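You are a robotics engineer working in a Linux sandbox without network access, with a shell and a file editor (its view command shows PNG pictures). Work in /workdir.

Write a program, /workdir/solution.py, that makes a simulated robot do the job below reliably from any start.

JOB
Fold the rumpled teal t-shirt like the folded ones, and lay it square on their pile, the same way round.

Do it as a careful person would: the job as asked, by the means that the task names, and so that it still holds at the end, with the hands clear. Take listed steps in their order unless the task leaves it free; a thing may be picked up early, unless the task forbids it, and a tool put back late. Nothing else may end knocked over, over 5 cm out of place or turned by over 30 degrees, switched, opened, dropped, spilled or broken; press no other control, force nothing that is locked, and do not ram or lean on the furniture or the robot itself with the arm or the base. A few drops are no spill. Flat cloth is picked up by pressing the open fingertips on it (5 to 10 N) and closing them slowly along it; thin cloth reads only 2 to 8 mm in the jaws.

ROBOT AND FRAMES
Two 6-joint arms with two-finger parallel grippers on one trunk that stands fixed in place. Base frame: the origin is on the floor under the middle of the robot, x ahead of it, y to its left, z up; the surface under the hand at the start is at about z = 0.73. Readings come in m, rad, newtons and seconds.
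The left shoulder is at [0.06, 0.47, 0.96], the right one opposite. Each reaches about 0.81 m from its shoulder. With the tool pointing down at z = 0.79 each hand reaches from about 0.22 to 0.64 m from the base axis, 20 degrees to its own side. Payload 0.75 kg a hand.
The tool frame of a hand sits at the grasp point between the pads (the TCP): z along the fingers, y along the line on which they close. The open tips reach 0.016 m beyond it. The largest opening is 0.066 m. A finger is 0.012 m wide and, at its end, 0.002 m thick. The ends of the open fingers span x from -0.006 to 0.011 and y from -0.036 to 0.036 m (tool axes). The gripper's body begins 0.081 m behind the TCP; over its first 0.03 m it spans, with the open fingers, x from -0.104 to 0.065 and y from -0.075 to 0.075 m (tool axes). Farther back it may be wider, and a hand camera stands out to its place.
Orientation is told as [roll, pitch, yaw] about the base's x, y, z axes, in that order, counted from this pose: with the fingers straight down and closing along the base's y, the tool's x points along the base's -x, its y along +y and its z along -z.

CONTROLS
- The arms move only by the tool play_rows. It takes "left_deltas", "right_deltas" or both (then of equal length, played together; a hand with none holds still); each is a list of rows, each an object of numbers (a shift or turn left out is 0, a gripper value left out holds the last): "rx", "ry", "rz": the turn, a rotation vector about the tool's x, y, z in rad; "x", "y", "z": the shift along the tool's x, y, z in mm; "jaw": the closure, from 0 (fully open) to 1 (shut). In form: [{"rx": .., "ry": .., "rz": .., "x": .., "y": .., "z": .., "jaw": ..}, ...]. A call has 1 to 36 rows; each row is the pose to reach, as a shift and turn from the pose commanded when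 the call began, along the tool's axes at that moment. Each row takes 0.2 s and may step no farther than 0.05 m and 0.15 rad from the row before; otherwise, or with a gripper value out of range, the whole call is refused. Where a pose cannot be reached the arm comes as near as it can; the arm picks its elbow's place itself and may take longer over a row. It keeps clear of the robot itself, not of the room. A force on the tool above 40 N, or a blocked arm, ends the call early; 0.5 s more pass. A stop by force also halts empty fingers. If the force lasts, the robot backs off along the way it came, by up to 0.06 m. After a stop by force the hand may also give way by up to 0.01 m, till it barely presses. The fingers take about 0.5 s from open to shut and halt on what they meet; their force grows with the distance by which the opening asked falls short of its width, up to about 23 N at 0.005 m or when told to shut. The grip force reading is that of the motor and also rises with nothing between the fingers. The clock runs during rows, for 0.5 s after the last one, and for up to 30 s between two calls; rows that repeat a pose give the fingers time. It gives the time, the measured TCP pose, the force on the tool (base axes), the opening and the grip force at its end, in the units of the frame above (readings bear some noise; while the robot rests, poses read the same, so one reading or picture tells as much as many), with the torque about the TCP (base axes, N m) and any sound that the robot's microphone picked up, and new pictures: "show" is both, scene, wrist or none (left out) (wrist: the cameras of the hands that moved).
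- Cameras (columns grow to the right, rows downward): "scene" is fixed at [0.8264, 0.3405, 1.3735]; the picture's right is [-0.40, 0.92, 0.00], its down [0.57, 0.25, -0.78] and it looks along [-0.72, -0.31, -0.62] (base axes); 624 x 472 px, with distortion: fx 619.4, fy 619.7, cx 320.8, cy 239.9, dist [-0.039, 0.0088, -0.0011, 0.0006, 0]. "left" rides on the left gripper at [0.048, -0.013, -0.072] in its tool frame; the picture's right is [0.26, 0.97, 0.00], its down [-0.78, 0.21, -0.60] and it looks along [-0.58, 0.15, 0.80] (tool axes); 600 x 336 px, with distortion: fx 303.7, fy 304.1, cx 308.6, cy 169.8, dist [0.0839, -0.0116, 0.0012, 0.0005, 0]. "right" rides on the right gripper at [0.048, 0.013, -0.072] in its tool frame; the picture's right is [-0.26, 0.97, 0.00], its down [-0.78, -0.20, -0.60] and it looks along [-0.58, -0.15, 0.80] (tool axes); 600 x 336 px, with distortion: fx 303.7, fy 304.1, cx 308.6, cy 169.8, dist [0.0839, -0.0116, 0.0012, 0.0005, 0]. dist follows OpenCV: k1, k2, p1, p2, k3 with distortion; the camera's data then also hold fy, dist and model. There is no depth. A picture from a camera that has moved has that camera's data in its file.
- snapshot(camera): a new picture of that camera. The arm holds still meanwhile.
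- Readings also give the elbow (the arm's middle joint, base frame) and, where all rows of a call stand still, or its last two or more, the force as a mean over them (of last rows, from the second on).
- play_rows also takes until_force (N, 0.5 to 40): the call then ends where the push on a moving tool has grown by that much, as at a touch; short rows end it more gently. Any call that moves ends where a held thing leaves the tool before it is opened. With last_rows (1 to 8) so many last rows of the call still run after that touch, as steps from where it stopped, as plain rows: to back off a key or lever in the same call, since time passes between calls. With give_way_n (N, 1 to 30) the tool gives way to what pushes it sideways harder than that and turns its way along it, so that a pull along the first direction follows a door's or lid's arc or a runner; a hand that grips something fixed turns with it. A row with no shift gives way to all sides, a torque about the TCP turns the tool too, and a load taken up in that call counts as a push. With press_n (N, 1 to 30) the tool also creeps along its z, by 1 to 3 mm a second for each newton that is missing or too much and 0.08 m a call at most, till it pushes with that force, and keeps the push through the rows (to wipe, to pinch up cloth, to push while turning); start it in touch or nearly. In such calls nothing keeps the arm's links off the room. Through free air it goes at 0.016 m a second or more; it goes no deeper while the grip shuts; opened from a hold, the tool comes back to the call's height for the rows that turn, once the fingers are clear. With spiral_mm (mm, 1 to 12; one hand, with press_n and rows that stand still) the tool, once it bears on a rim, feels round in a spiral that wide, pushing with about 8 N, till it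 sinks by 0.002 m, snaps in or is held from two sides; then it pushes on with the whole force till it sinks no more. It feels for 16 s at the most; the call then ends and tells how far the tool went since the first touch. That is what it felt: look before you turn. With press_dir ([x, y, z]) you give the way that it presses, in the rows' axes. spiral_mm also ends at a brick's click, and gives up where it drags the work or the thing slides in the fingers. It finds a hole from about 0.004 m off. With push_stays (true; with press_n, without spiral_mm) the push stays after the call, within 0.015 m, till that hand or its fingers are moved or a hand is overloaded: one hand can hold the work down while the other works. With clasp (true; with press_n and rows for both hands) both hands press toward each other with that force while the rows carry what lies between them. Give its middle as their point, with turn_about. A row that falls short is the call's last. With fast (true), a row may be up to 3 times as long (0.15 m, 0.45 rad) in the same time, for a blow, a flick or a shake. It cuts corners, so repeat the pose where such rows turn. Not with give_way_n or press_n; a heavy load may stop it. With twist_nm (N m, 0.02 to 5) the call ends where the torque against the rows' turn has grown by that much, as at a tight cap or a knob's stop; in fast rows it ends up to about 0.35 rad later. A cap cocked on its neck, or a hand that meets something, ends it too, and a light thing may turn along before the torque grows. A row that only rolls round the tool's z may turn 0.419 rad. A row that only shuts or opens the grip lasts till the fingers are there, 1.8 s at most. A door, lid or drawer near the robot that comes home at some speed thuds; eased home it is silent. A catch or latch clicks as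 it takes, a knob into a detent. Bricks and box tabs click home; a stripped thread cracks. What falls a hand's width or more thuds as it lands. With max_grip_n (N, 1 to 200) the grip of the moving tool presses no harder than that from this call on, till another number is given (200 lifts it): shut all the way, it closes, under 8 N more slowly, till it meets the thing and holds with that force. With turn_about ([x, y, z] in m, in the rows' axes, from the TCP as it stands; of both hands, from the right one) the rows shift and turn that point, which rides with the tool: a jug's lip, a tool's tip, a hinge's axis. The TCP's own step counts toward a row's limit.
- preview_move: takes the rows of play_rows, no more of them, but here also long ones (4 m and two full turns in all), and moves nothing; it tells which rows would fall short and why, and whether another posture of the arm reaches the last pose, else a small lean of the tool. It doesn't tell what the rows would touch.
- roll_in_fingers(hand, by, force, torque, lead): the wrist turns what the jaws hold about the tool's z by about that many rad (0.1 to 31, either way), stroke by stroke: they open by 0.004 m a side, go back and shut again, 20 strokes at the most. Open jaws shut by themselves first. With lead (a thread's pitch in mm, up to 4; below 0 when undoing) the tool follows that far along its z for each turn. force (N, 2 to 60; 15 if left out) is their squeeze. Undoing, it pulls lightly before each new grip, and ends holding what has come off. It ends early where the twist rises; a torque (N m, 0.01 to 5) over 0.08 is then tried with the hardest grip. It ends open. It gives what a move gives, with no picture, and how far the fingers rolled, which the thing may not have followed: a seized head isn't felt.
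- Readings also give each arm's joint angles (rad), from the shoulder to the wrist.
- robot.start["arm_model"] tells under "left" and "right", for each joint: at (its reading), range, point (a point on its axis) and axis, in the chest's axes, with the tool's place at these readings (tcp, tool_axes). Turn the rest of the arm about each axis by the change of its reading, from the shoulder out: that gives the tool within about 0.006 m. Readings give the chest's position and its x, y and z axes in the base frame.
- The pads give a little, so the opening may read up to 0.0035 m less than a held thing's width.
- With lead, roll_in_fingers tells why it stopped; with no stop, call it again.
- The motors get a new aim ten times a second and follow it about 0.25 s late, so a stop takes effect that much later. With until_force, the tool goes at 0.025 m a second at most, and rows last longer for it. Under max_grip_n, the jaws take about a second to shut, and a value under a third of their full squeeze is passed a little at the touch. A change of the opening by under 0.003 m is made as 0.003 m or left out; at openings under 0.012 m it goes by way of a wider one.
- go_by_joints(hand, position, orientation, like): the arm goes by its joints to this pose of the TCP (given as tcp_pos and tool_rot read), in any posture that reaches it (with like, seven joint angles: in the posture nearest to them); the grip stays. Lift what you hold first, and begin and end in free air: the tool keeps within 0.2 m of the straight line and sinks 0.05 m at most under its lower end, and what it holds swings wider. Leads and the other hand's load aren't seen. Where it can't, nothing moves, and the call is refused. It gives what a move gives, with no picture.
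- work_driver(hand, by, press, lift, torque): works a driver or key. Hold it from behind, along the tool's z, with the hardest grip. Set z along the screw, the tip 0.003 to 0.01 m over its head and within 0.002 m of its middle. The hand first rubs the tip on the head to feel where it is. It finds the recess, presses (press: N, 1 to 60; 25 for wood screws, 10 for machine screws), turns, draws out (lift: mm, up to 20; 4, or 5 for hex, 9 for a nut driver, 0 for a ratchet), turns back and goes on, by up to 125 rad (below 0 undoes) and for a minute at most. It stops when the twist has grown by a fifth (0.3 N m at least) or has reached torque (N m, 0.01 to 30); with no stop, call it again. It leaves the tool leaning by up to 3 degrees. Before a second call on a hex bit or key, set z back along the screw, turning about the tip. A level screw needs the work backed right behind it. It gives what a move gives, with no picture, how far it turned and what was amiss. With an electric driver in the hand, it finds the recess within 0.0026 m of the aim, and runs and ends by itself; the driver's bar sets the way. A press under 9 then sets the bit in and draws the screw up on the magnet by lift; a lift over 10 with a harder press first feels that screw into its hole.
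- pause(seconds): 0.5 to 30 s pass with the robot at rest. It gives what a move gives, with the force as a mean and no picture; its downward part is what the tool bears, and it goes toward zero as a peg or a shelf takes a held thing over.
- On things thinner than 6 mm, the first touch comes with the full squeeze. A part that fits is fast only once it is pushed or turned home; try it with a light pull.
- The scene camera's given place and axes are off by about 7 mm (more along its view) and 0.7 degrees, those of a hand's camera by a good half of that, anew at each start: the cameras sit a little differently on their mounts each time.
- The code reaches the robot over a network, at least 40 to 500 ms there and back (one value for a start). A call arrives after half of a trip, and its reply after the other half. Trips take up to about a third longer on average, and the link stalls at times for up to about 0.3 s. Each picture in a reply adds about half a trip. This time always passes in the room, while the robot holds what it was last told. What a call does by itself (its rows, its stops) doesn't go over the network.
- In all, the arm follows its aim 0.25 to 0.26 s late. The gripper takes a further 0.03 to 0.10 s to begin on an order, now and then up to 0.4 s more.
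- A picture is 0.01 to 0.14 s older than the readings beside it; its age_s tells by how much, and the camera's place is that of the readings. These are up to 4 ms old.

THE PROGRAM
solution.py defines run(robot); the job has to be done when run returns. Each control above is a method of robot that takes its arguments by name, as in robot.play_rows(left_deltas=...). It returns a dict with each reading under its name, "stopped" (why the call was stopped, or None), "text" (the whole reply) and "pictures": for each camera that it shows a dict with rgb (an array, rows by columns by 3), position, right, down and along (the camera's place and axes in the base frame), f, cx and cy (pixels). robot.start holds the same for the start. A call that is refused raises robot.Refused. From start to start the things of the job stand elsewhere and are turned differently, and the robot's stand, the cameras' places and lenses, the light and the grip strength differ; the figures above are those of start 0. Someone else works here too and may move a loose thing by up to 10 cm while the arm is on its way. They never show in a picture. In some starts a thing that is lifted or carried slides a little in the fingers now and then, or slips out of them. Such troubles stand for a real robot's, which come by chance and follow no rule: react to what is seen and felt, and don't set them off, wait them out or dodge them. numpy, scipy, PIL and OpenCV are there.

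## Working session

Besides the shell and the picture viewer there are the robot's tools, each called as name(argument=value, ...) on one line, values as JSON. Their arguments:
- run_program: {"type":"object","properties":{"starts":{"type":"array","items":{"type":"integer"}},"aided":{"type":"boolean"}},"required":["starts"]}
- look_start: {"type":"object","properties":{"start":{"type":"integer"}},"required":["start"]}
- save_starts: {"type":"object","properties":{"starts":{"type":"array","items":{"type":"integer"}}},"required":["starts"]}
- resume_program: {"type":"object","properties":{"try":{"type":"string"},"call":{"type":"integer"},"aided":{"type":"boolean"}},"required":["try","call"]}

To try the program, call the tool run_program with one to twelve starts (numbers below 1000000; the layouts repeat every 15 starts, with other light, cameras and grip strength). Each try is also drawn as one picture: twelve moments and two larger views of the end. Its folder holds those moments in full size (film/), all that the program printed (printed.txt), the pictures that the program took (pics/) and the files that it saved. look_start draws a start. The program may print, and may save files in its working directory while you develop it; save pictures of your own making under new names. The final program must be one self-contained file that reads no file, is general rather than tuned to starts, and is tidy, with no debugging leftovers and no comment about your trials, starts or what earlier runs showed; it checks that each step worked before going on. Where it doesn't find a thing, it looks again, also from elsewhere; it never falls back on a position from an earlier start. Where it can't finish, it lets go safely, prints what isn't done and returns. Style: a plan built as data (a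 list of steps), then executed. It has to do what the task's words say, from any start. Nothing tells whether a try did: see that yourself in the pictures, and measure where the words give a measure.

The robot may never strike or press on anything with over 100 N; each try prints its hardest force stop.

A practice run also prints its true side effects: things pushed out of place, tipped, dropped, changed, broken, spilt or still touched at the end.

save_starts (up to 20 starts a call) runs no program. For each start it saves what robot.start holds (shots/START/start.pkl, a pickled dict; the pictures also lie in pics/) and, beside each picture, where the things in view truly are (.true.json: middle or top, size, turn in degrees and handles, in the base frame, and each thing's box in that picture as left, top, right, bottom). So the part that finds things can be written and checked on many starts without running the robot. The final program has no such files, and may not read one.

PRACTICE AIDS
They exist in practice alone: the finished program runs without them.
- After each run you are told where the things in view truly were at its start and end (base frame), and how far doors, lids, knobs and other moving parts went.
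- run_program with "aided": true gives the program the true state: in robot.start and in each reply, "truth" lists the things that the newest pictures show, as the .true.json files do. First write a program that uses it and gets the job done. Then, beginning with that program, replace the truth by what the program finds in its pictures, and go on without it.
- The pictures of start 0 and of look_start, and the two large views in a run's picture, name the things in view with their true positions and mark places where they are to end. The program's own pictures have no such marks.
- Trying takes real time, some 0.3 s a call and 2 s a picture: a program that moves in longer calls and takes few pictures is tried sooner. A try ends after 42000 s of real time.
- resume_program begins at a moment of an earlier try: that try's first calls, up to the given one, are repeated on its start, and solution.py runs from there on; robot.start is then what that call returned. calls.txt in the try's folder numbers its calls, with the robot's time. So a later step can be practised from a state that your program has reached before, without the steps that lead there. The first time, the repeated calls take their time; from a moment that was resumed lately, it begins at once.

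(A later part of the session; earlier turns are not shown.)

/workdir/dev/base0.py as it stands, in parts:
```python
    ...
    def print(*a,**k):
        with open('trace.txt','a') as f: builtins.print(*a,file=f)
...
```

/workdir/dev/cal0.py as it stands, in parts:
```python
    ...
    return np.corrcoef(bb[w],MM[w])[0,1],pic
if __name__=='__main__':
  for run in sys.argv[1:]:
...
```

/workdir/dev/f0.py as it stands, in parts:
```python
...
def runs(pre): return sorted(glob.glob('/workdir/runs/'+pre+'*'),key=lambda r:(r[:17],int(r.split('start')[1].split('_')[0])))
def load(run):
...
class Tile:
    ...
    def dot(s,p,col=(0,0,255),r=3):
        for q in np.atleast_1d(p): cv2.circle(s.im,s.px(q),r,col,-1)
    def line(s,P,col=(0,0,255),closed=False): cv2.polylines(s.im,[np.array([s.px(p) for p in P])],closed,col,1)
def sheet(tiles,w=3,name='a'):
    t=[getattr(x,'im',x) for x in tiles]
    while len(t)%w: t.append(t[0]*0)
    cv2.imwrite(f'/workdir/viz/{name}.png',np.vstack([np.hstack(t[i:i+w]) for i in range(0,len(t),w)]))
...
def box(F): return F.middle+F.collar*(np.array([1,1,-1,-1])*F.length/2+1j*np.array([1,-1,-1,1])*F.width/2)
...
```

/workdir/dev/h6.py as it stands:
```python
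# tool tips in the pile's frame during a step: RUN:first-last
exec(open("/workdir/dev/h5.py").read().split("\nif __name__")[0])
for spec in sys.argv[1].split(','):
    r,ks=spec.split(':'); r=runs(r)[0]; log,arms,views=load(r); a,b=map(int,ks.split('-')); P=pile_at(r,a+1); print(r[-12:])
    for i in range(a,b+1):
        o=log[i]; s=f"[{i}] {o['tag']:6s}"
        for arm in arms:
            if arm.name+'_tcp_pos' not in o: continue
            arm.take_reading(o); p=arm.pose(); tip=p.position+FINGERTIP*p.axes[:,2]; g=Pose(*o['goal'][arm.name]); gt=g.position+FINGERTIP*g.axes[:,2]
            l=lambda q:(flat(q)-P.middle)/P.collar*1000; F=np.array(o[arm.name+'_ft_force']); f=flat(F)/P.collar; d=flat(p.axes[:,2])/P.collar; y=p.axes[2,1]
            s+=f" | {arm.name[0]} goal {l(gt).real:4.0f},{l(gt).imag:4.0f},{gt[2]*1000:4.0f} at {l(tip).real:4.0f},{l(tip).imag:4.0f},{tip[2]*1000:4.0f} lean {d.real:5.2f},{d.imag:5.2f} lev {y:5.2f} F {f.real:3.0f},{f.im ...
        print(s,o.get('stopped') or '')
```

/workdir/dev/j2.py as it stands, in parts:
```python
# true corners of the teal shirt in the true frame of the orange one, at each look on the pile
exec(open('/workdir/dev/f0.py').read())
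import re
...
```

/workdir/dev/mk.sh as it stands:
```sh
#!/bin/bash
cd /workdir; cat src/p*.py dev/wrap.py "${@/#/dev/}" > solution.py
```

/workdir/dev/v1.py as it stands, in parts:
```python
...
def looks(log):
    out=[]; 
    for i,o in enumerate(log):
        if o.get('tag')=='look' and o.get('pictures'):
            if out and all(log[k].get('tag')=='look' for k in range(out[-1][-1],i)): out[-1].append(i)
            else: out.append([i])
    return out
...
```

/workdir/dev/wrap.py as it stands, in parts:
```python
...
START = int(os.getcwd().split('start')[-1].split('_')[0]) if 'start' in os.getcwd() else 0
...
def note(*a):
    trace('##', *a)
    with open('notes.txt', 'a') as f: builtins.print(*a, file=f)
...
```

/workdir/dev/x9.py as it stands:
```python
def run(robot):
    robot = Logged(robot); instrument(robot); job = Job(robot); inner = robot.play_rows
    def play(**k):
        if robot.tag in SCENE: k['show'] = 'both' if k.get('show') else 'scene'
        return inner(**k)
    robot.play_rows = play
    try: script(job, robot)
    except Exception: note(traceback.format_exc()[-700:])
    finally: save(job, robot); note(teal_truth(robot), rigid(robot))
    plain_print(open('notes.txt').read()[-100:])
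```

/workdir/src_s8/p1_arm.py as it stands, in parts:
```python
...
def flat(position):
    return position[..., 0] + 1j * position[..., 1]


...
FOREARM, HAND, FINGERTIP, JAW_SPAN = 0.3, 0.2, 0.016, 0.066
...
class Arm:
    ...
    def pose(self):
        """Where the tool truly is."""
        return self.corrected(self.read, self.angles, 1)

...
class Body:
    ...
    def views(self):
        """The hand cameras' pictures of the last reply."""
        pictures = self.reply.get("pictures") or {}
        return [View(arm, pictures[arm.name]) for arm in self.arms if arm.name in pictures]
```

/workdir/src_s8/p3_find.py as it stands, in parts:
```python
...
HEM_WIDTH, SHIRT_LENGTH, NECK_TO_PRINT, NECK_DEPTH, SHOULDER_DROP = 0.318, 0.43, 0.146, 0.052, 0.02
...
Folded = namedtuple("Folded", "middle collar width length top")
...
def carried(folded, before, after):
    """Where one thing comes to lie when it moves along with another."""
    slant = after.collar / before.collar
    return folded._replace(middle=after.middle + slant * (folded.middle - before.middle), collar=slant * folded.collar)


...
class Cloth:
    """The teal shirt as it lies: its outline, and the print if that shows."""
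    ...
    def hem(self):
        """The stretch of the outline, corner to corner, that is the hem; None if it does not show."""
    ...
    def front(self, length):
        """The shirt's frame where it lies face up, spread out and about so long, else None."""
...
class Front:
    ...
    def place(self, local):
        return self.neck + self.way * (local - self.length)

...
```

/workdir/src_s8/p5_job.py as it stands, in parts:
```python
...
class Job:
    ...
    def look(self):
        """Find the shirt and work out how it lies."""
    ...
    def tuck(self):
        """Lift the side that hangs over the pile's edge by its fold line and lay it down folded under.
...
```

```bash
cd /workdir; python dev/h6.py 037_start135:109-112,037_start137:97-100,037_start139:102-105,037_start140:97-100,037_start144:97-100,037_start149:126-129 2>&1 | cut -c1-230
```

```text
037_start135
[109] tuck   | l goal   85,  53, 777 at   77,  59, 786 lean -0.58,-0.01 lev  0.02 F   2,  5,  8 w  4.2 | r goal  -68,  58, 773 at  -65,  56, 782 lean  0.16,-0.02 lev  0.01 F   1,  1, 16 w  6.7 
[110] tuck   | l goal   76, -64, 929 at   77, -60, 909 lean -0.57,-0.59 lev  0.71 F   6,  3, -3 w  4.2 | r goal  -79, -63, 929 at  -75, -55, 919 lean  0.14,-0.41 lev  0.41 F   1, 19, -2 w  3.2 
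[111] tuck   | l goal   77,  76, 801 at   77,  72, 804 lean -0.51,-0.45 lev  0.53 F  -4, -0,  5 w  3.8 | r goal  -78,  77, 801 at  -74,  76, 789 lean  0.15,-0.29 lev  0.28 F   2,-14, -3 w  3.5 
[112] tuck   | l goal   77,  91, 941 at   81,  90, 905 lean -0.47,-0.45 lev  0.53 F  -1, -1, -6 w 30.1 | r goal  -78,  92, 941 at  -79,  99, 914 lean  0.14,-0.26 lev  0.26 F   0,  0, -7 w 30.4 
037_start137
[97] tuck   | l goal  -92,  49, 775 at  -84,  50, 786 lean  0.46,-0.01 lev -0.01 F   4, -1, 10 w  4.0 | r goal   60,  41, 773 at   60,  48, 783 lean -0.14, 0.04 lev  0.04 F   2,  3, 22 w  4.4 
[98] tuck   | l goal  -86, -65, 929 at  -86, -62, 925 lean  0.42,-0.68 lev -0.74 F -18,  6,  0 w  3.8 | r goal   72, -65, 929 at   65, -67, 908 lean -0.15,-0.44 lev -0.43 F   0,  8, -5 w  4.2 
[99] tuck   | l goal  -86,  75, 801 at  -88,  70, 793 lean  0.45,-0.37 lev -0.40 F  17, -7, -1 w  4.0 | r goal   72,  75, 801 at   65,  73, 797 lean -0.15,-0.29 lev -0.29 F  -7,-16,  2 w  4.2 
[100] tuck   | l goal  -86,  90, 941 at  -89,  90, 911 lean  0.42,-0.36 lev -0.39 F  -1, -0, -6 w 29.8 | r goal   72,  90, 941 at   67,  82, 912 lean -0.16,-0.32 lev -0.32 F   1,  1, -5 w 30.2 
037_start139
[102] tuck   | l goal  -93,  61, 775 at  -80,  65, 787 lean  0.47,-0.00 lev -0.01 F   4,  0, 16 w  3.8 | r goal   58,  51, 773 at   57,  65, 785 lean -0.14, 0.07 lev  0.07 F   4,  9, 12 w  3.1 
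[103] tuck   | l goal  -92, -61, 929 at  -92, -54, 891 lean  0.40,-0.55 lev -0.61 F   7, -8, -3 w  3.6 | r goal   68, -61, 929 at   63, -60, 919 lean -0.15,-0.40 lev -0.39 F -14,-16, -4 w  3.1 
[104] tuck   | l goal  -92,  79, 801 at  -93,  72, 794 lean  0.46,-0.25 lev -0.28 F   8,-15,  1 w  3.8 | r goal   68,  79, 801 at   62,  76, 795 lean -0.15, 0.16 lev  0.16 F -12,-14,  2 w  3.1 
[105] tuck   | l goal  -92,  94, 941 at  -97,  99, 910 lean  0.44,-0.20 lev -0.23 F  -2,  2, -8 w 29.8 | r goal   68,  94, 941 at   62,  88, 915 lean -0.17, 0.15 lev  0.15 F  -2, -3, -6 w 30.0 
037_start140
[97] tuck   | l goal  -94,  55, 771 at  -82,  67, 786 lean  0.48, 0.01 lev -0.00 F   0,  4, 12 w  6.6 | r goal   74,  49, 769 at   75,  62, 783 lean -0.15, 0.06 lev  0.06 F  -1,  5, 14 w  4.6 
[98] tuck   | l goal  -92, -64, 925 at  -96, -55, 891 lean  0.49,-0.40 lev -0.48 F   6, -2, -5 w  5.9 | r goal   82, -62, 925 at   76, -62, 905 lean -0.16,-0.43 lev -0.43 F   2, 15, -2 w  4.2 
[99] tuck   | l goal  -93,  76, 797 at  -91,  74, 798 lean  0.47,-0.37 lev -0.39 F   6, -1,  4 w  4.2 | r goal   80,  78, 797 at   77,  75, 792 lean -0.16,-0.15 lev -0.15 F  -7,-19,  3 w  4.2 
[100] tuck   | l goal  -94,  91, 937 at -100,  90, 903 lean  0.43,-0.37 lev -0.39 F  -2, -1, -6 w 30.1 | r goal   80,  93, 937 at   74,  74, 903 lean -0.17,-0.17 lev -0.17 F   2,  3, -4 w 30.4 
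037_start144
[97] tuck   | l goal  -91,  56, 775 at  -83,  63, 785 lean  0.47, 0.01 lev  0.00 F   3,  2,  9 w  6.7 | r goal   70,  50, 773 at   69,  57, 782 lean -0.14, 0.05 lev  0.05 F   2,  2, 15 w  4.4 
[98] tuck   | l goal  -84, -62, 929 at  -86, -59, 896 lean  0.49,-0.41 lev -0.48 F  25, -6,  0 w  3.0 | r goal   81, -61, 929 at   75, -61, 910 lean -0.14,-0.44 lev -0.43 F   3, 13, -2 w  4.1 
[99] tuck   | l goal  -85,  78, 801 at  -84,  76, 803 lean  0.46,-0.37 lev -0.39 F   5,  0,  5 w  3.0 | r goal   80,  79, 801 at   76,  73, 795 lean -0.15,-0.15 lev -0.15 F  -5,-17,  2 w  4.1 
[100] tuck   | l goal  -85,  93, 941 at  -89,  94, 907 lean  0.42,-0.36 lev -0.38 F  -1,  1, -5 w 30.0 | r goal   80,  94, 941 at   76,  78, 908 lean -0.16,-0.18 lev -0.17 F   0,  0, -5 w 30.0 
037_start149
[126] tuck   | l goal  -84,  52, 781 at  -79,  51, 787 lean  0.58,-0.09 lev -0.00 F   7, -3,  8 w  3.0 | r goal   74,  45, 777 at   77,  48, 783 lean -0.14, 0.04 lev  0.04 F   0, -4, 13 w  5.2 
[127] tuck   | l goal  -84, -63, 933 at  -86, -59, 906 lean  0.57,-0.67 lev -0.77 F  -5,  3, -2 w  3.0 | r goal   80, -63, 933 at   75, -64, 915 lean -0.15,-0.42 lev -0.42 F   3, 11, -3 w  4.8 
[128] tuck   | l goal  -84,  77, 805 at  -87,  74, 795 lean  0.57,-0.35 lev -0.35 F  11, -3,  2 w  3.0 | r goal   80,  77, 805 at   77,  74, 800 lean -0.15,-0.29 lev -0.28 F  -5,-16,  1 w  4.8 
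[129] tuck   | l goal  -84,  92, 945 at  -92,  93, 907 lean  0.54,-0.34 lev -0.35 F  -0,  0, -6 w 30.0 | r goal   80,  92, 945 at   80,  86, 926 lean -0.15,-0.30 lev -0.30 F  -2,-12, -5 w 30.0 
```

```bash
cd /workdir; cat > dev/z.py <<'E'
SCENE = (); PILES = {139: (0.412-0.156j, -14), 140: (0.416-0.207j, -43), 149: (0.387-0.249j, -44), 144: (0.408-0.203j, -48), 137: (0.382-0.222j, -41), 135: (0.557-0.135j, 112)}
def true_state(robot):
    tr = {x['name']: x for o in robot.log for x in o.get('truth', [])}
    O, T = tr['folded orange t-shirt'], tr['small teal t-shirt']; m = complex(*O['centre'][:2]); c = np.exp(1j*np.radians(O['yaw']+90))
    loc = lambda p: (complex(*p[:2])-m)/c*1000
    return ' '.join([f'ctr {loc(T["centre"]):.0f} top {T["top_z"]} neck {loc(T["neck"]):.0f} C', *[f'{p:.0f}' for p in sorted((loc(p) for p in T['corners']), key=np.angle)], 'own', *[f'{loc(p):.0f}/{p[2]*1000-780:.0f}' for p in T['own_corners']]])
def ready(job, robot):
    m, a = PILES[START]; pile = job.home._replace(middle=m, collar=np.exp(1j*np.radians(a)))
    job.board = carried(job.board, job.pile, pile); job.pile = pile; job.pile_moved = True
    job.samples.update((v.arm, v) for v in job.body.views())
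def stepwise(job, robot):
    inner = job.body.move
    def move(*ways, **k):
        if robot.tag != 'tuck' or len(ways) < 3 or k: return inner(*ways, **k)
        for w in ways:
            s = inner(w, show='both')
            note('     ', *[f"{(flat(p.position + FINGERTIP*p.axes[:,2])-job.pile.middle)/job.pile.collar*1000:.0f}/{(p.position + FINGERTIP*p.axes[:,2])[2]*1000-780:.0f}" for p in (a.pose() for a in job.arms)], true_state(robot))
            if s: return s
    job.body.move = move
def script(job, robot):
    ready(job, robot); job.on_pile, job.loose = True, 1; job.look(); note(true_state(robot))
    stepwise(job, robot); job.tuck(); job.look(); note(true_state(robot))
E
bash dev/mk.sh x7.py x9.py z.py
```

```text
(no output)
```

resume_program(try="037_start139", call=98, aided=true)

```text
start 139: the program ran to its end; ended at 436 s after 22 calls; force stops 0; side effects: pile board was pushed out of place; picture: runs/038_start139/film.png
truly, at the start (base frame, m): small teal t-shirt middle [0.448, -0.013, 0.762], its own corners (two of the hem, then the upper outer ends) [[0.386, -0.063, 0.731], [0.441, -0.014, 0.731], [0.546, -0.064, 0.731], [0.359, 0.017, 0.731]], the middle of its top edge [0.529, 0.017, 0.735], 21% lying open
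truly, at the end (base frame, m): small teal t-shirt middle [0.391, -0.172, 0.795], its own corners (two of the hem, then the upper outer ends) [[0.404, -0.104, 0.781], [0.472, -0.213, 0.781], [0.418, -0.161, 0.785], [0.425, -0.145, 0.792]], the middle of its top edge [0.508, -0.191, 0.789], 30% lying open
 0.798]], 'top_z': 0.827, 'neck': [0.508, -0.191, 0.789]} b[0.412, -0.145]-106 o[0.411, -0.161]-103
```

```bash
cd /workdir; cat $(ls -d runs/* | tail -1)/notes.txt | cut -c1-250
```

```text
  [3] 13min A 0.045 pkg 0.229x0.215 out 0.019 off (-0.002-0.009j) 0.06
ctr -7-11j top 0.811 neck 107-41j C -102-113j 109-115j 5+181j -114+101j own 78+96j/-8 77-45j/1 12-3j/10 12+174j/-45
    cost 0.5+0.0 [0.41-0.1j  0.42-0.08j] [166. 166.]
      -85+52j/13 58+56j/11 ctr -7-11j top 0.811 neck 107-41j C -102-113j 109-115j 5+181j -113+101j own 78+96j/-8 77-45j/1 12-3j/10 12+174j/-45
      -85+53j/7 59+56j/5 ctr -7-10j top 0.812 neck 107-41j C -102-112j 108-114j 5+181j -113+103j own 78+97j/-9 77-44j/1 12-3j/9 12+174j/-45
      -85+53j/7 59+56j/5 ctr -7-10j top 0.812 neck 107-41j C -101-112j 108-114j 5+181j -113+103j own 78+96j/-9 77-44j/1 12-3j/9 12+174j/-45
      -83+54j/8 59+54j/4 ctr -7-5j top 0.825 neck 107-24j C -102-96j 110-101j 7+170j -99+104j own 78+97j/-8 78-39j/1 12+1j/9 14+162j/-45
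    grip [0.0036, 0.0038]
      -88+59j/18 57+52j/24 ctr -8-3j top 0.826 neck 106-22j C -103-93j 109-98j 9+169j -108+100j own 78+97j/-8 77-38j/1 12+1j/9 16+162j/-45
      -89+19j/59 57+13j/62 ctr -10-17j top 0.857 neck 106-24j C -103-100j 109-100j 66+98j -103+70j own 62+96j/-9 77-39j/1 11-0j/9 11+117j/-23
      -87-19j/102 60-26j/98 ctr -11-35j top 0.895 neck 106-37j C -104-107j 110-101j 26+83j -111+22j own 26+83j/1 75-38j/1 11-0j/10 8+68j/8
      -89-61j/121 63-63j/130 ctr -13-67j top 0.923 neck 109-74j C -116-28j -95-144j 116-109j 64-2j own -14+49j/1 69-42j/4 7-3j/9 10+10j/19
    held [0.0038, 0.0036]
      -89+76j/10 63+77j/20 ctr -17-16j top 0.827 neck 101-7j C -111-92j 102-90j 83+93j -119+66j own -20+54j/1 71-37j/1 7+2j/5 10+19j/12
      -92+92j/26 65+90j/46 ctr -17-15j top 0.827 neck 101-6j C -111-91j 102-89j 83+93j -117+72j own -20+54j/1 71-37j/1 7+2j/5 10+19j/12
      -93+95j/136 61+85j/137 ctr -17-15j top 0.827 neck 101-7j C -111-91j 102-89j 83+93j -117+72j own -20+54j/1 71-37j/1 7+2j/5 10+19j/12
  [22] 17min A 0.040 pkg 0.195x0.219 out 0.002 off (-0.008-0.018j) 0.07
ctr -17-15j top 0.827 neck 101-7j C -111-91j 102-89j 83+93j -117+72j own -20+54j/1 71-37j/1 7+2j/5 10+19j/12
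{'centre': [0.391, -0.172, 0.795], 'corners': [[0.282, -0.225, 0.812], [0.49, -0.271, 0.798], [0.513, -0.089, 0.788], [0.313, -0.064, 0.798]], 'top_z': 0.827, 'neck': [0.508, -0.191, 0.789]} b[0.412, -0.145]-106 o[0.411, -0.161]-103
```

```bash
cd /workdir; cat > dev/j3.py <<'E'
# last look of each run, collar up in the TRUE frame of the orange shirt, with true corners; RUNS [size cols] [raw]
exec(open('/workdir/dev/f0.py').read())
import re
def tile(r,log,views,i,N,raw=False):
    tr={x['name']:x for o in log[:i+1] for x in o.get('truth',[])}; O,T=tr['folded orange t-shirt'],tr['small teal t-shirt']
    P=Folded(complex(*O['centre'][:2]),np.exp(1j*np.radians(O['yaw']+90)),0.189,0.229,0.78); V=views(*range(i-2,i+1))[-3:]
    t=Tile(V,P.middle,0.17*1.45,0.797,int(N*1.45),''); t.line(box(P),(0,0,255),True); n=t.n
    for d in (-0.025,0.025): t.line(box(P._replace(width=P.width+2*d,length=P.length+2*d)),(200,200,200),True)
    t.dot(np.array([complex(*p[:2]) for p in T['corners']]),(0,0,0),3); t.dot(complex(*T['neck'][:2]),(255,0,0),3); t.dot(np.array([complex(*p[:2]) for p in T['own_corners']]),(255,0,255),2)
    C=Cloth(V,0.798); t.line(C.outline,(255,255,255),True); L=(C.outline-P.middle)/P.collar*1000
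    M=cv2.getRotationMatrix2D((n/2,n/2),-np.degrees(np.angle(P.collar)),1); M[:,2]-=(n-N)/2
    im=cv2.warpAffine(t.im,M,(N,N)); cv2.putText(im,f'{r[14:17]}_{r.split("start")[1]} [{i}] top {T["top_z"]}',(5,18),0,0.5,(255,255,255),2)
    e=(L.real.min()+114.5,L.real.max()-114.5,L.imag.min()+94.5,L.imag.max()-94.5)
    cv2.putText(im,'hem %.0f neck %.0f R %.0f L %.0f'%(-e[0],e[1],-e[2],e[3]),(5,N-8),0,0.5,(255,255,255),2)
    return [im]+([cv2.resize(np.ascontiguousarray(v.rgb[:,132:468,::-1]),(N,N),interpolation=cv2.INTER_CUBIC) for v in V] if raw else [])
if __name__=='__main__':
    T=[]; N=int(sys.argv[2]); which=[int(k) for k in os.environ.get('K','-1').split(',')]
    for r in [r for p in sys.argv[1].split(',') for r in runs(p)]:
        log,arms,views=load(r); marks=[int(m[1]) for l in open(r+'/notes.txt') for m in [re.match(r'\s+\[(\d+)\] \d+min(.*(pkg|off).*)',l)] if m]
        for k in which:
            if -len(marks)<=k<len(marks): T+=tile(r,log,views,marks[k],N,len(sys.argv)>4)
    sheet(T,int(sys.argv[3]))
E
K=1 python dev/j3.py 037,038 400 4
```

```text
(no output)
```

View /workdir/viz/a.png

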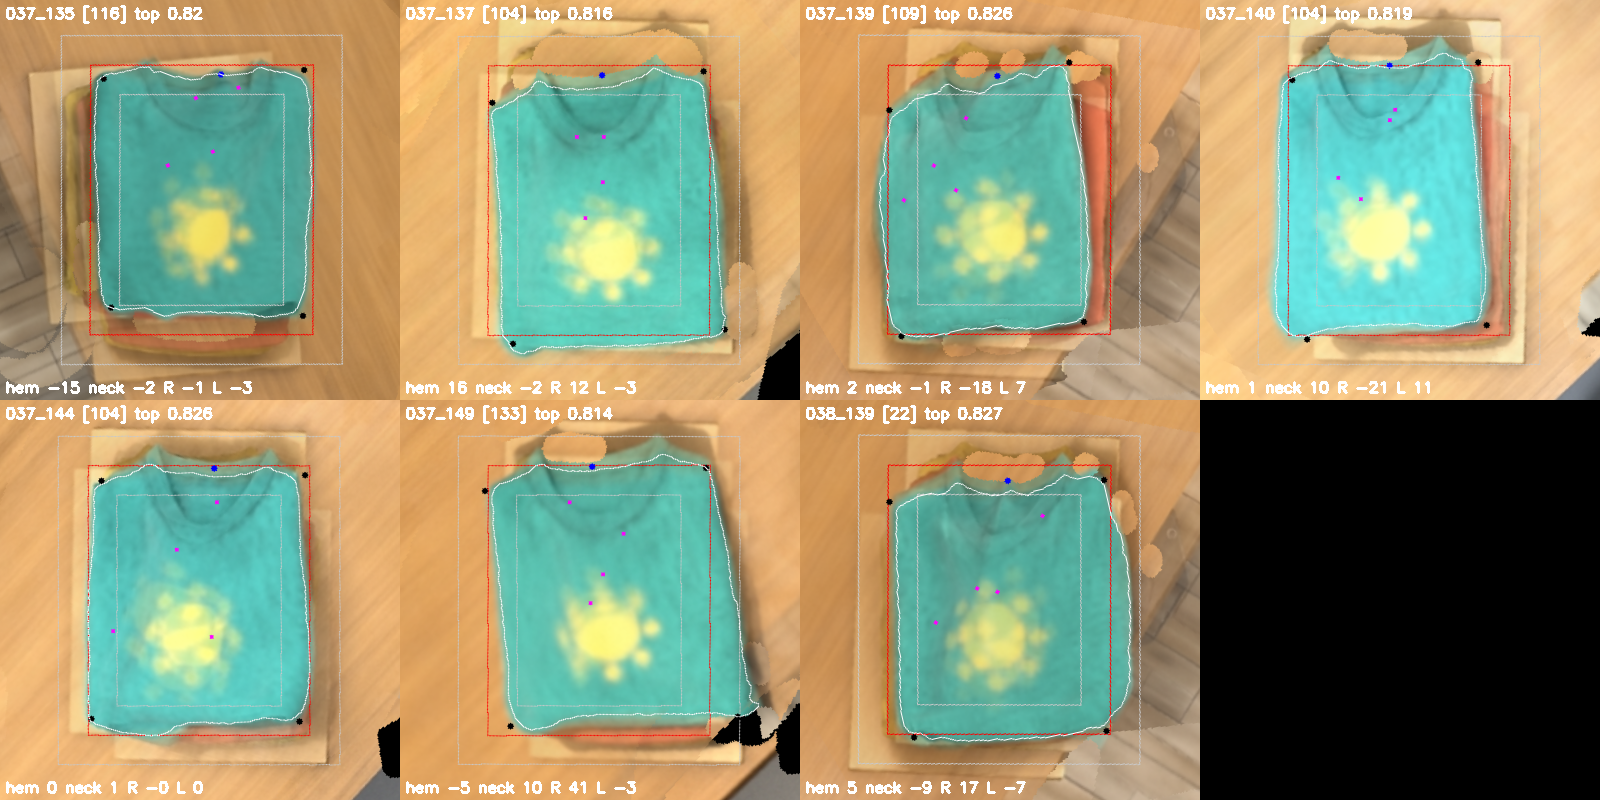

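```bash
cd /workdir; cat runs/*/trace.txt | grep -o "stopped:.*" | sed 's/[0-9.]\+/N/g' | cut -c1-110 | sort | uniq -c | sort -rn | head; cat dev/v1.py; python dev/v1.py 037_start135:41,037_start144:41,037_start140:41 2>&1 | tail -2
```

```text
     46 stopped:stopped in row N (right hand): the force on the tool passed its limit at N N (the readings are from af
     13 stopped:stopped in row N (left hand): the force on the tool passed its limit at N N (the readings are from aft
      8 stopped:stopped in row N (left hand): the force on the tool changed by as much as was asked; the commanded pos
      3 stopped:stopped in row N (right hand): the force on the tool changed by as much as was asked; the commanded po
      3 stopped:stopped in row N (right hand): the arm was blocked (hand on something outside); the commanded pose is 
      2 stopped:stopped in row N (right hand): the held thing left the tool; the commanded pose is now the measured on
      2 stopped:stopped in row N (left hand): the arm was blocked (arm near the robot's body); the commanded pose is n
      1 stopped:stopped in row N (right hand): the arm was blocked (arm near the robot's body); the commanded pose is 
      1 stopped:stopped in row N (left hand): the held thing left the tool; the commanded pose is now the measured one
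      1 stopped:stopped in row N (left hand): the arm was blocked; the commanded pose is now the measured one stops so
# mosaics of each look in some runs:  v1.py PREFIX [first look] [count]
exec(open('/workdir/dev/f0.py').read())
def looks(log):
    out=[]; 
    for i,o in enumerate(log):
        if o.get('tag')=='look' and o.get('pictures'):
            if out and all(log[k].get('tag')=='look' for k in range(out[-1][-1],i)): out[-1].append(i)
            else: out.append([i])
    return out
if __name__=='__main__':
    T=[]; lo=int(sys.argv[2]) if len(sys.argv)>2 else 1; cnt=int(sys.argv[3]) if len(sys.argv)>3 else 4; N=int(sys.argv[4]) if len(sys.argv)>4 else 300
    cols=[]
    for r in [r for p in sys.argv[1].split(',') for r in runs(p)]:
        log,arms,views=load(r); L=looks(log)[lo:lo+cnt]; col=[]
        for idx in L:
            V=views(*idx); C=Cloth(V); t=Tile(V,C.middle,0.29,0.735,N,f"{r[14:].replace('start','')} [{idx[0]}]")
            h=C.hem(); F=C.front()
            if h is not None: t.dot(h[[0,-1]],(0,0,255),2)
            if F: t.dot([F.neck,F.place(0)],(255,0,0),2)
            col.append(t.im)
        cols.append(col+[np.zeros((N,N,3),np.uint8)]*(cnt-len(col)))
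    sheet([c[k] for k in range(cnt) for c in cols],len(cols) if cnt>1 else 3)
  File "<string>", line 36, in sheet
ZeroDivisionError: integer modulo by zero
```

```bash
cd /workdir; grep -H "held thing left" runs/*/trace.txt | cut -c1-200; cat dev/v9.py; python dev/v9.py 037_start135:41+50,037_start144:41+51,037_start140:41+51 450 3 2>&1 | tail -2
```

```text
runs/019_start110/trace.txt:[25] trial n=9 t=84.2 real=1703 l:[0.459 0.064 0.748] e=[ 4.006 -3.922  6.439] F=[10.7, -12.5, 1.2] w=0.0057 r:[ 0.518 -0.107  0.735] e=[ 7.22   6.232 20.871] F=[-1.8, -1.2
runs/019_start110/trace.txt:## 1 {'left': {'depth': np.float64(-0.001), 'pitch': np.float64(0.15), 'opening': np.float64(0.025), 'rows': 5, 'straddle': False, 'F': 1.2, 'z': np.float64(0.7943745426456
runs/020_start105/trace.txt:[119] shake_out n=11 t=406.2 real=4837 l:[0.388 0.423 0.77 ] e=[282.102 -64.973 228.91 ] F=[3.3, 0.4, 0.4] w=0.0034 r:[ 0.286 -0.073  0.771] e=[282.81  -65.233 230.435] F=[
runs/023_start111/trace.txt:[66] stack n=24 t=211.0 real=1700 l:[ 0.225 -0.08   1.129] e=[ 312.762  255.525 -250.755] F=[-4.1, 0.7, -1.3] w=0.0 r:[ 0.417 -0.111  1.13 ] e=[  98.386  106.981 -266.46 ] 
# scene pictures (full frame) and look mosaics of several runs: RUN:first-last
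exec(open('/workdir/dev/v1.py').read().split("if __name__")[0])
T=[]; N=int(sys.argv[2]); W=int(sys.argv[3])
for spec in sys.argv[1].split(','):
    r,ks=spec.split(':'); r=runs(r)[0]; log,arms,views=load(r); L={idx[-1]:idx for idx in looks(log)}; a,b=map(int,ks.split('-'))
    for i in range(a,b+1):
        o=log[i]; P=o.get('pictures') or {}
        if 'scene' in P and min(o[h+'_tcp_pos'][2] for h in ('left','right'))<2:
            im=np.ascontiguousarray(P['scene']['rgb'][:,:472,::-1]); im=cv2.resize(im,(N,N),interpolation=cv2.INTER_AREA); cv2.putText(im,f'{r[-3:]} {i}',(5,18),0,0.6,(255,255,255),2); T.append(im)
        if i in L:
            V=views(*L[i]); z=0.8 if len(V)==3 else 0.745; C=Cloth(V,z); T.append(Tile(V,C.middle,0.2,z,N,f'[{i}]').im)
    while len(T)%W: T.append(T[0]*0)
sheet(T,W)
                                                                                                       ^^^
ValueError: invalid literal for int() with base 10: '41+50'
```

```bash
cd /workdir; cat > dev/j4.py <<'E'
# looks on the table with the shirt's frame and true corners: RUN:call+call size cols
exec(open('/workdir/dev/v1.py').read().split("if __name__")[0])
T=[]; N=int(sys.argv[2])
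for spec in sys.argv[1].split(','):
    r,ks=spec.split(':'); r=runs(r)[0]; log,arms,views=load(r); L={idx[-1]:idx for idx in looks(log)}
    for i in map(int,ks.split('+')):
        V=views(*L[i]); C=Cloth(V); t=Tile(V,C.middle,float(os.environ.get('H',0.29)),0.737,N,f'{r[-3:]} [{i}] A {C.area:.3f}')
        F=C.front(SHIRT_LENGTH) or C.front(0.225); tr=[x for o in log[:i+1] for x in o.get('truth',[]) if 'teal' in x['name']]
        h=C.hem()
        if h is not None: t.dot(h[[0,-1]],(0,0,255),4)
        if F: t.dot([F.neck,F.place(0)],(255,0,0),3)
        if tr:
            t.dot(np.array([complex(*p[:2]) for p in tr[-1].get('own_corners',[])+[tr[-1]['neck']]]),(255,0,255),2)
            if F: print(r[-3:],i,'L',round(F.length,3),'true neck',np.round((complex(*tr[-1]['neck'][:2])-F.neck)/F.way,3),'emblem',np.round((C.emblem-F.neck)/F.way,3),np.round([(complex(*p[:2])-F.neck)/F.way for p in tr[-1]['own_corners']],3))
        T.append(t)
sheet(T,int(sys.argv[3]))
E
python dev/j4.py 037_start135:41+50,037_start144:41+51,037_start140:41+51,037_start139:41+50,037_start137:41+51,037_start149:52+72 400 4
```

```text
135 41 L 0.417 true neck (-0.004+0.001j) emblem (-0.152+0.008j) [-0.41 +0.17j  -0.405-0.13j  -0.104-0.225j -0.099+0.234j]
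135 50 L 0.227 true neck (-0.008-0.008j) emblem (-0.158+0.001j) [-0.024+0.164j -0.016-0.144j -0.115-0.186j -0.096+0.196j]
144 41 L 0.417 true neck (-0.013-0.015j) emblem (-0.152+0.002j) [-0.405+0.155j -0.39 -0.146j -0.112-0.238j -0.109+0.209j]
144 51 L 0.23 true neck (-0.01-0.003j) emblem (-0.159+0.009j) [-0.033+0.161j -0.036-0.13j  -0.149-0.167j -0.109+0.202j]
140 41 L 0.439 true neck (-0.019-0.007j) emblem (-0.151+0.005j) [-0.428+0.158j -0.427-0.143j -0.136-0.219j -0.127+0.209j]
140 51 L 0.238 true neck (-0.008-0.008j) emblem (-0.157+0.001j) [-0.045+0.156j -0.061-0.149j -0.131-0.161j -0.121+0.194j]
139 41 L 0.436 true neck (-0.011-0.013j) emblem (-0.152+0.002j) [-0.423+0.154j -0.434-0.157j -0.105-0.234j -0.145+0.183j]
139 50 L 0.234 true neck (-0.013-0.01j) emblem (-0.157+0.003j) [-0.073+0.151j -0.05 -0.155j -0.125-0.182j -0.083+0.217j]
137 41 L 0.435 true neck (-0.008-0.015j) emblem (-0.153-0.004j) [-0.419+0.126j -0.424-0.174j -0.133-0.209j -0.136+0.191j]
137 51 L 0.238 true neck (-0.004-0.003j) emblem (-0.159-0.001j) [-0.038+0.147j -0.088-0.126j -0.136-0.184j -0.12 +0.186j]
149 52 L 0.438 true neck (-0.011+0.005j) emblem (-0.149+0.006j) [-0.417+0.162j -0.411-0.141j -0.131-0.212j -0.139+0.204j]
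149 72 L 0.238 true neck (-0.015-0.001j) emblem (-0.159+0.001j) [-0.051+0.152j -0.096-0.129j -0.14 -0.167j -0.129+0.167j]
```

View /workdir/viz/a.png

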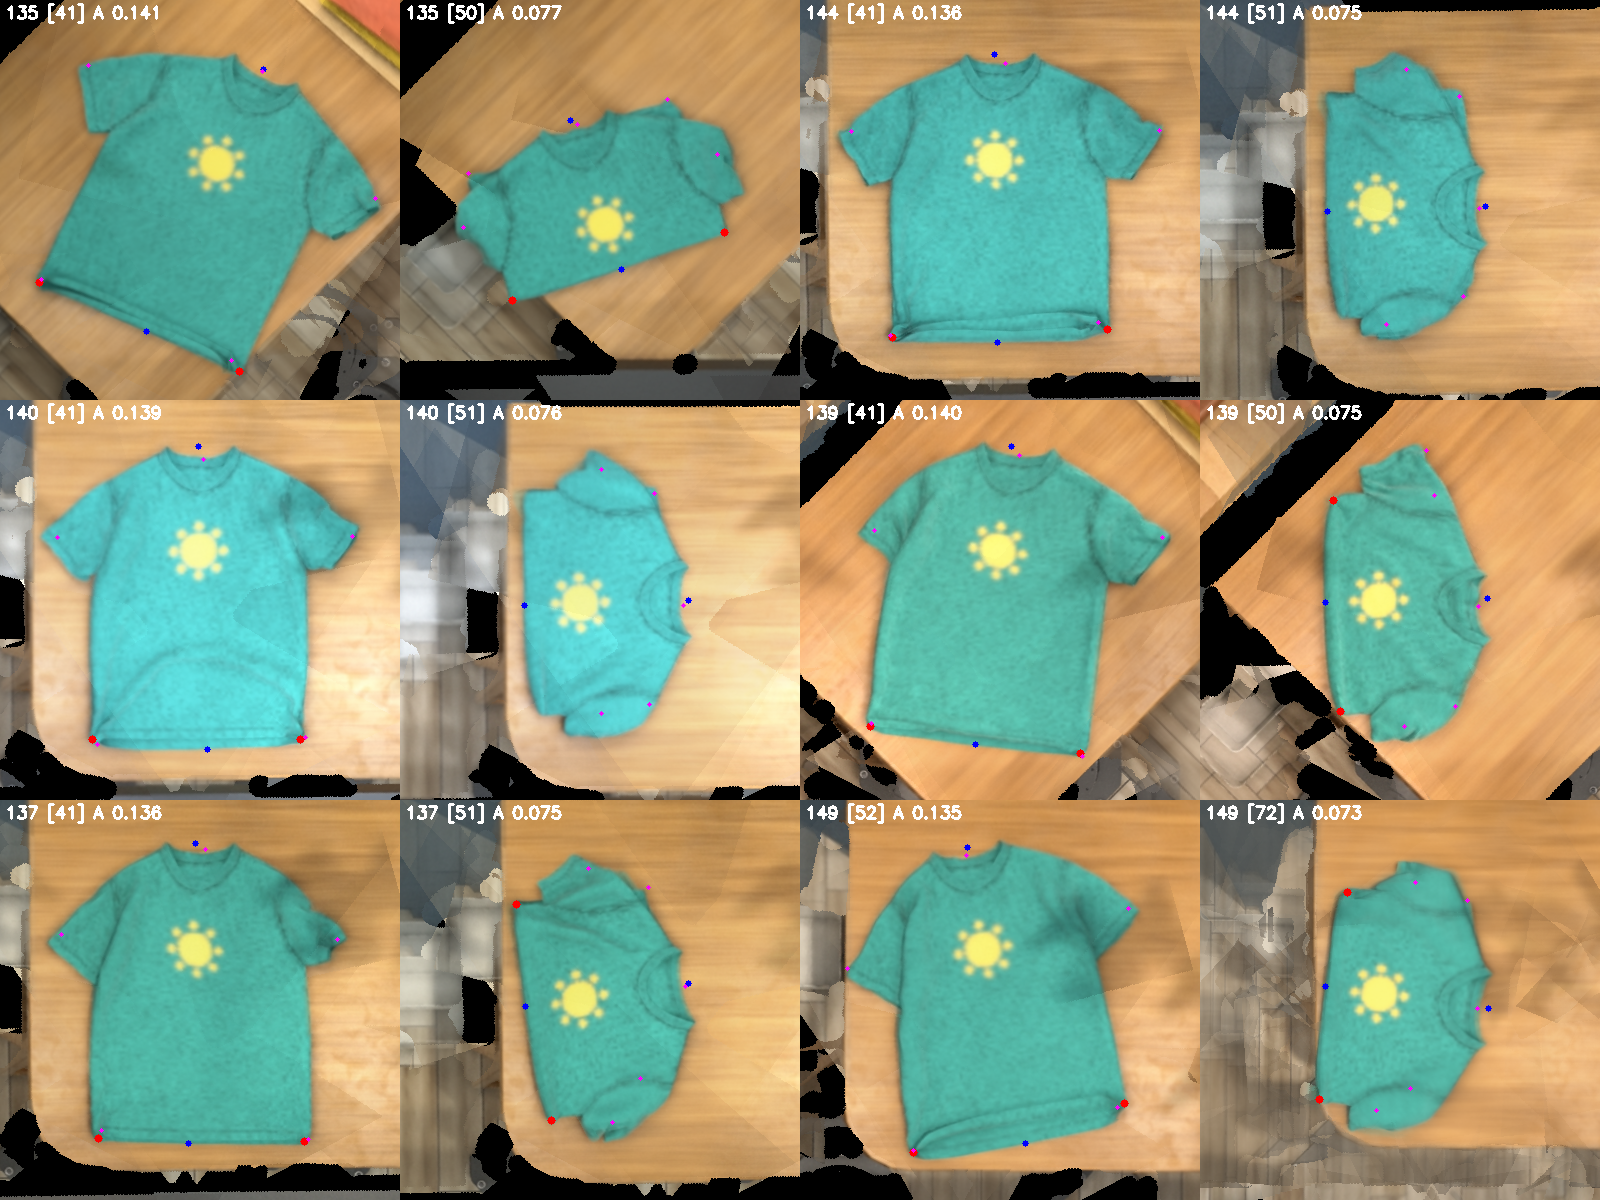

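```bash
cd /workdir; cat dev/g12.py; cat dev/h7.py; python dev/h7.py 037 2>&1 | tail -70 | cut -c1-220
```

```text
# returns from given stations
exec(open('/workdir/dev/g1.py').read().split("T=[]")[0])
for spec in sys.argv[1:]:
    s,m,a=spec.split(':'); r=runs('011_start'+s)[0]; log,arms,views=load(r); S=state(r)
    f=Fake(globals(),log[0]); job=Job(f); job.table=S['table']; job.pile=job.home=Folded(*S['pile']); job.board=job.board_home=Folded(job.pile.middle+job.pile.collar*(0.005+0.005j),job.pile.collar,0.21,0.25,0.738); job.views_from(OVERVIEWS[-1:])
    for x in job.arms: x.walls=far_edges(job.table)
    p=job.pile._replace(middle=complex(m),collar=np.exp(1j*np.radians(int(a)))); job.board=carried(job.board,job.pile,p); job.pile=p
    rnd=np.random.default_rng(2); print(spec,end='')
    def slide(sl,mv):
        e=sl.board; n=e._replace(middle=e.middle+0.008*complex(*rnd.normal(size=2)),collar=e.collar*np.exp(0.12j*rnd.normal()))
        print(' [%s%.0f%s %.2f,%.2f %.0f]'%('PD'[sl.touch is DRAG]+next(iter(mv.poses[0])).name[0],mv.effort,'*'*len(job.shunned),n.middle.real,n.middle.imag,np.degrees(np.angle(n.collar))),end=''); job.shunned.clear()
        job.pile,job.board=carried(job.pile,job.board,n),n
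    job.slide=slide; job.measure_pile=lambda near:None; job.return_pile(); print(job.is_pile_home(),flush=True)
# per slide: where the fingertip ended
exec(open('/workdir/dev/h5.py').read().split("\nif __name__")[0])
for r in [r for p in sys.argv[1].split(',') for r in runs(p)]:
    log,arms,views=load(r); print(r[-12:]); lines=open(r+'/notes.txt').read().split('\n'); P=None; n=0
    for k,l in enumerate(lines):
        m=re.match(r'\s+pile (\S+) (-?\d+)',l)
        if m: P=(complex(m[1]),int(m[2]))
        m=re.match(r'\s+\[(\d+)\] slide (.)(.)(\d+) sh\d+ (\S+) (\S+) -> (\S+) (-?\d+)',l)
        if not m: continue
        n+=1
        if n>int(sys.argv[2]): break
        i=int(m[1]); arm=arms[m[3]=='r']; j=i
        while j<len(log)-1 and not log[j].get('pictures'): j+=1
        m2=re.match(r'\s+pile (\S+) (-?\d+)',lines[k+1]); s=f'[{i}] {m[2]}{m[3]}{m[4]} {complex(m[5]):.2f} {complex(m[6]):.2f}'
        if m2: s+=f' moved {abs(complex(m2[1])-P[0]):.3f}/{abs(complex(m[7])-P[0]):.3f} turn {int(m2[2])-P[1]}/{int(m[8])-P[1]}'
        for q in range(i+2,j-1):
            o=log[q]
            if arm.name+'_tcp_pos' not in o: continue
            arm.take_reading(o); p=arm.pose(); g=Pose(*o['goal'][arm.name]); F=np.array(o[arm.name+'_ft_force'])
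            ends=p.position+np.array([(-0.006,0,FINGERTIP),(0.011,0,FINGERTIP)])@p.axes.T; e=ends[ends[:,2].argmin()]
            s+=f" | z{e[2]*1000:.0f} e{abs(flat(p.position-g.position))*1000:.0f} F{abs(flat(F)):.0f},{F[2]:.0f}"+(' STOP '+o['stopped'][:30] if o.get('stopped') else '')
        s+=f' tilt {np.degrees(np.arccos(-p.axes[2,2])):.0f}'
        print(s)
037_start135
Traceback (most recent call last):
  File "/workdir/dev/h7.py", line 11, in <module>
    if n>int(sys.argv[2]): break
             ~~~~~~~~^^^
IndexError: list index out of range
```

```bash
cd /workdir; python dev/h7.py 037 30 2>&1 | grep "037\| P[lr]" | cut -c1-200; sed -n 1,40p dev/g1.py
```

```text
037_start135
[70] Pr1 -0.07+0.12j -0.02-0.16j moved 0.124/0.107 turn 22/20 | z731 e1 F10,5 | z729 e9 F20,9 tilt 22
[120] Pr1 0.10+0.12j -0.06-0.17j moved 0.125/0.134 turn -37/-11 | z729 e1 F11,5 | z729 e11 F24,9 tilt 22
[128] Pr2 0.07+0.12j -0.07-0.11j moved 0.092/0.096 turn -8/2 | z729 e1 F16,5 | z728 e21 F21,7 tilt 32
[144] Pr2 0.00+0.12j -0.04-0.11j moved 0.084/0.076 turn 6/9 | z730 e1 F17,7 | z728 e19 F22,7 tilt 38
037_start137
[108] Pl2 -0.10+0.12j 0.02-0.06j moved 0.033/0.028 turn 6/0 | z735 e5 F13,5 | z731 e2 F15,4 | z730 e11 F23,10 | z876 e2 F12,2 tilt 33
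[118] Pr3 -0.11+0.12j 0.10-0.16j moved 0.143/0.153 turn 12/6 | z730 e2 F23,2 | z730 e22 F21,15 tilt 21
[134] Pr1 -0.10+0.12j 0.00-0.18j moved 0.115/0.115 turn 28/23 | z730 e2 F5,10 | z731 e22 F27,18 tilt 19
037_start139
[123] Pl4 -0.10+0.12j 0.06-0.17j moved 0.009/0.132 turn 2/16 | z738 e3 F10,6 | z730 e1 F9,6 | z730 e164 F13,-4 STOP stopped in row 11 (left hand): | z896 e2 F3,5 tilt 39
[135] Pl3 -0.03+0.12j -0.04-0.16j moved 0.142/0.117 turn 19/15 | z732 e7 F12,5 | z731 e2 F15,7 | z731 e11 F31,11 | z871 e4 F24,2 tilt 24
[145] Pr1 -0.11+0.12j 0.10-0.16j moved 0.130/0.148 turn 23/8 | z732 e9 F15,10 | z732 e11 F16,8 tilt 19
[153] Pr2 -0.04+0.12j 0.08-0.17j moved 0.143/0.155 turn -14/-4 | z732 e1 F13,10 | z732 e16 F20,-1 STOP stopped in row 20 (right hand) tilt 29
[169] Pr1 -0.10+0.12j 0.06-0.13j moved 0.107/0.117 turn 22/12 | z732 e2 F13,11 | z732 e9 F23,10 tilt 21
[185] Pr2 0.00+0.12j -0.03-0.07j moved 0.056/0.050 turn 0/9 | z731 e2 F18,7 | z731 e18 F20,7 tilt 34
037_start140
[108] Pl5 -0.10+0.12j 0.02-0.15j moved 0.099/0.095 turn 20/15 | z733 e2 F14,6 | z729 e0 F16,6 | z728 e16 F26,8 | z871 e1 F11,2 tilt 39
[118] Pr1 -0.10+0.12j 0.08-0.17j moved 0.135/0.151 turn 23/10 | z730 e3 F17,4 | z731 e19 F23,14 tilt 18
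[126] Pr1 0.04+0.12j -0.05-0.10j moved 0.087/0.086 turn 1/3 | z731 e1 F2,8 | z732 e16 F19,10 tilt 21
037_start144
[108] Pl2 -0.10+0.12j 0.00-0.11j moved 0.065/0.063 turn 17/10 | z732 e3 F16,6 | z731 e3 F18,5 | z728 e14 F18,6 | z879 e3 F11,3 tilt 36
[118] Pr1 -0.10+0.12j 0.08-0.17j moved 0.123/0.148 turn 38/10 | z730 e3 F22,2 | z730 e18 F21,12 tilt 19
[126] Pr1 0.10+0.12j -0.06-0.17j moved 0.127/0.134 turn -27/-16 | z731 e0 F6,3 | z730 e17 F19,11 tilt 21
[142] Pr1 -0.07+0.12j 0.02-0.09j moved 0.068/0.067 turn 11/6 | z731 e1 F4,4 | z730 e10 F12,7 tilt 21
037_start149
[242] Pr10 -0.10+0.12j -0.03-0.14j moved 0.087/0.076 turn 22/22 | z737 e3 F17,-2 | z730 e5 F25,-1 | z730 e23 F22,13 tilt 18
[268] Pr1 -0.10+0.12j 0.04-0.18j moved 0.121/0.131 turn 32/21 | z730 e1 F20,3 | z730 e22 F22,10 tilt 20
[277] Pr1 -0.10+0.12j -0.01-0.13j moved 0.082/0.076 turn 21/20 | z730 e1 F3,7 | z731 e12 F12,-1 tilt 21
# synthetic pipeline through the planner
exec(open('/workdir/dev/f0.py').read())
sys.path.insert(0,'/workdir/dev'); from dry import Fake
def synth(poly,emblem=None,z=0.735):
    c=Cloth.__new__(Cloth); g=CLOTH_GRID; i=(np.array(poly)-g.low)/g.cell
    m=cv2.fillPoly(np.zeros(g.shape,np.uint8),[np.round(np.stack([i.imag,i.real],1)).astype(np.int32)],1)>0
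    c.mask=m; c.area=m.sum()*4e-6; c.whole=True; c.middle=g.points[m].mean(); c.depth=g.depth(m); c.outline=evenly(g.place_of(outline_of(m))); c.emblem=emblem; c.z=z
    return c
Cloth.has_moved=lambda s,v:False
def shirt(hem,way,cut=0):
    h=np.array([cut+0.159j,0.29+0.159j,0.27+0.21j,0.34+0.24j,0.395+0.15j,0.43+0.055j,0.42])-cut
    return hem+way*np.r_[h,h.conj()[::-1]]
T=[]; FS=first_slide
if os.environ.get('SL'): SLANTS=np.radians(eval(os.environ['SL']))
R=[r for r in runs('011') if len(sys.argv)<2 or r[-3:] in sys.argv[1:]]
for r in R:
    log,arms,views=load(r); S=state(r); V=views(4,5,6)
    f=Fake(globals(),log[0]); job=Job(f); job.table=S['table']; job.pile=job.home=Folded(*S['pile']); job.board=job.board_home=Folded(job.pile.middle+job.pile.collar*(0.005+0.005j),job.pile.collar,0.21,0.25,0.738); job.views_from(OVERVIEWS[-1:])
    for a in job.arms: a.walls=far_edges(job.table)
    job.cloth=Cloth(V,0.75); t0=time.time(); job.rim_reach; print('rim %.0fs '%(time.time()-t0),end='')
    t=Tile(V,0.52-0.08j,0.52,0.73,380,r[-3:]); t.line(ROOM_GRID.place_of(outline_of(job.room()>0)),(255,255,255),True)
    M=[]; P=job.perform
    def perform(move,*a,**k): M.append(move); print('  %.1f+%.0f'%(move.effort,move.drawback),'(%.0fs)'%(time.time()-t0),end=''); P(move._replace(effort=0),*a,**k); job.views_from(OVERVIEWS)
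    job.perform=perform; print(r[-3:],'eff %.1f'%job.pinch_effort(*job.cloth.tips(0.024),LOOSE),end='')
    def frame():
        h,p=M[-1].holds[-1],M[-1].holds[-2]; return h.middle,unit(p.middle-h.middle),h.line
    def setf(hem,way,cut=0,col=(0,0,255)):
        p=shirt(hem,way,cut); job.cloth=synth(p,hem+way*(0.284-cut)); t.line(p,col,True); return Front(job.cloth,hem+way*(0.43-cut),way)
    if not job.is_at_hand():
        t0=time.time(); tips=job.cloth.tips(0.024); job.fetch(); a,b=M[-1].holds[0].middle,M[-1].holds[-1].middle; t.line([a,b],(0,255,255)); o=max(tips,key=lambda p:abs(p-a))
        if abs(o-b)>0.44: o=b+0.44*unit(o-b)
        job.cloth=synth([b,(o+b)/2+0.2j*(o-b),o,(o+b)/2-0.2j*(o-b)])
    t0=time.time(); job.shake_out(); m,a,l=frame(); t.line(m+a*np.array([0.22j,-0.22j,0.25-0.16j,0.25+0.16j]),(0,0,0),True)
    job.hem=m+a*np.array([0.25-0.159j,0.25+0.159j]); job.cloth.emblem=None
    t0=time.time(); job.lay_flat(); m,a,l=frame(); job.front=setf(m,a)
    t0=time.time(); job.halve(); m,a,l=frame(); job.half=setf(m-0.02*a,a,0.2,(0,255,0)); t.dot([flat(tip_of(x,M[-1].holds[-1])) for x in job.arms],(0,255,0))
    rnd=np.random.default_rng(1); SL=job.slide; last=[None]
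    def slide(sl,mv):
        e=sl.board
        last[0]=e._replace(middle=e.middle+0.004*complex(*rnd.normal(size=2)),collar=e.collar*np.exp(0.04j*rnd.normal())); t.line(mv.holds,(255,0,255) if job.on_pile else (255,255,0))
```

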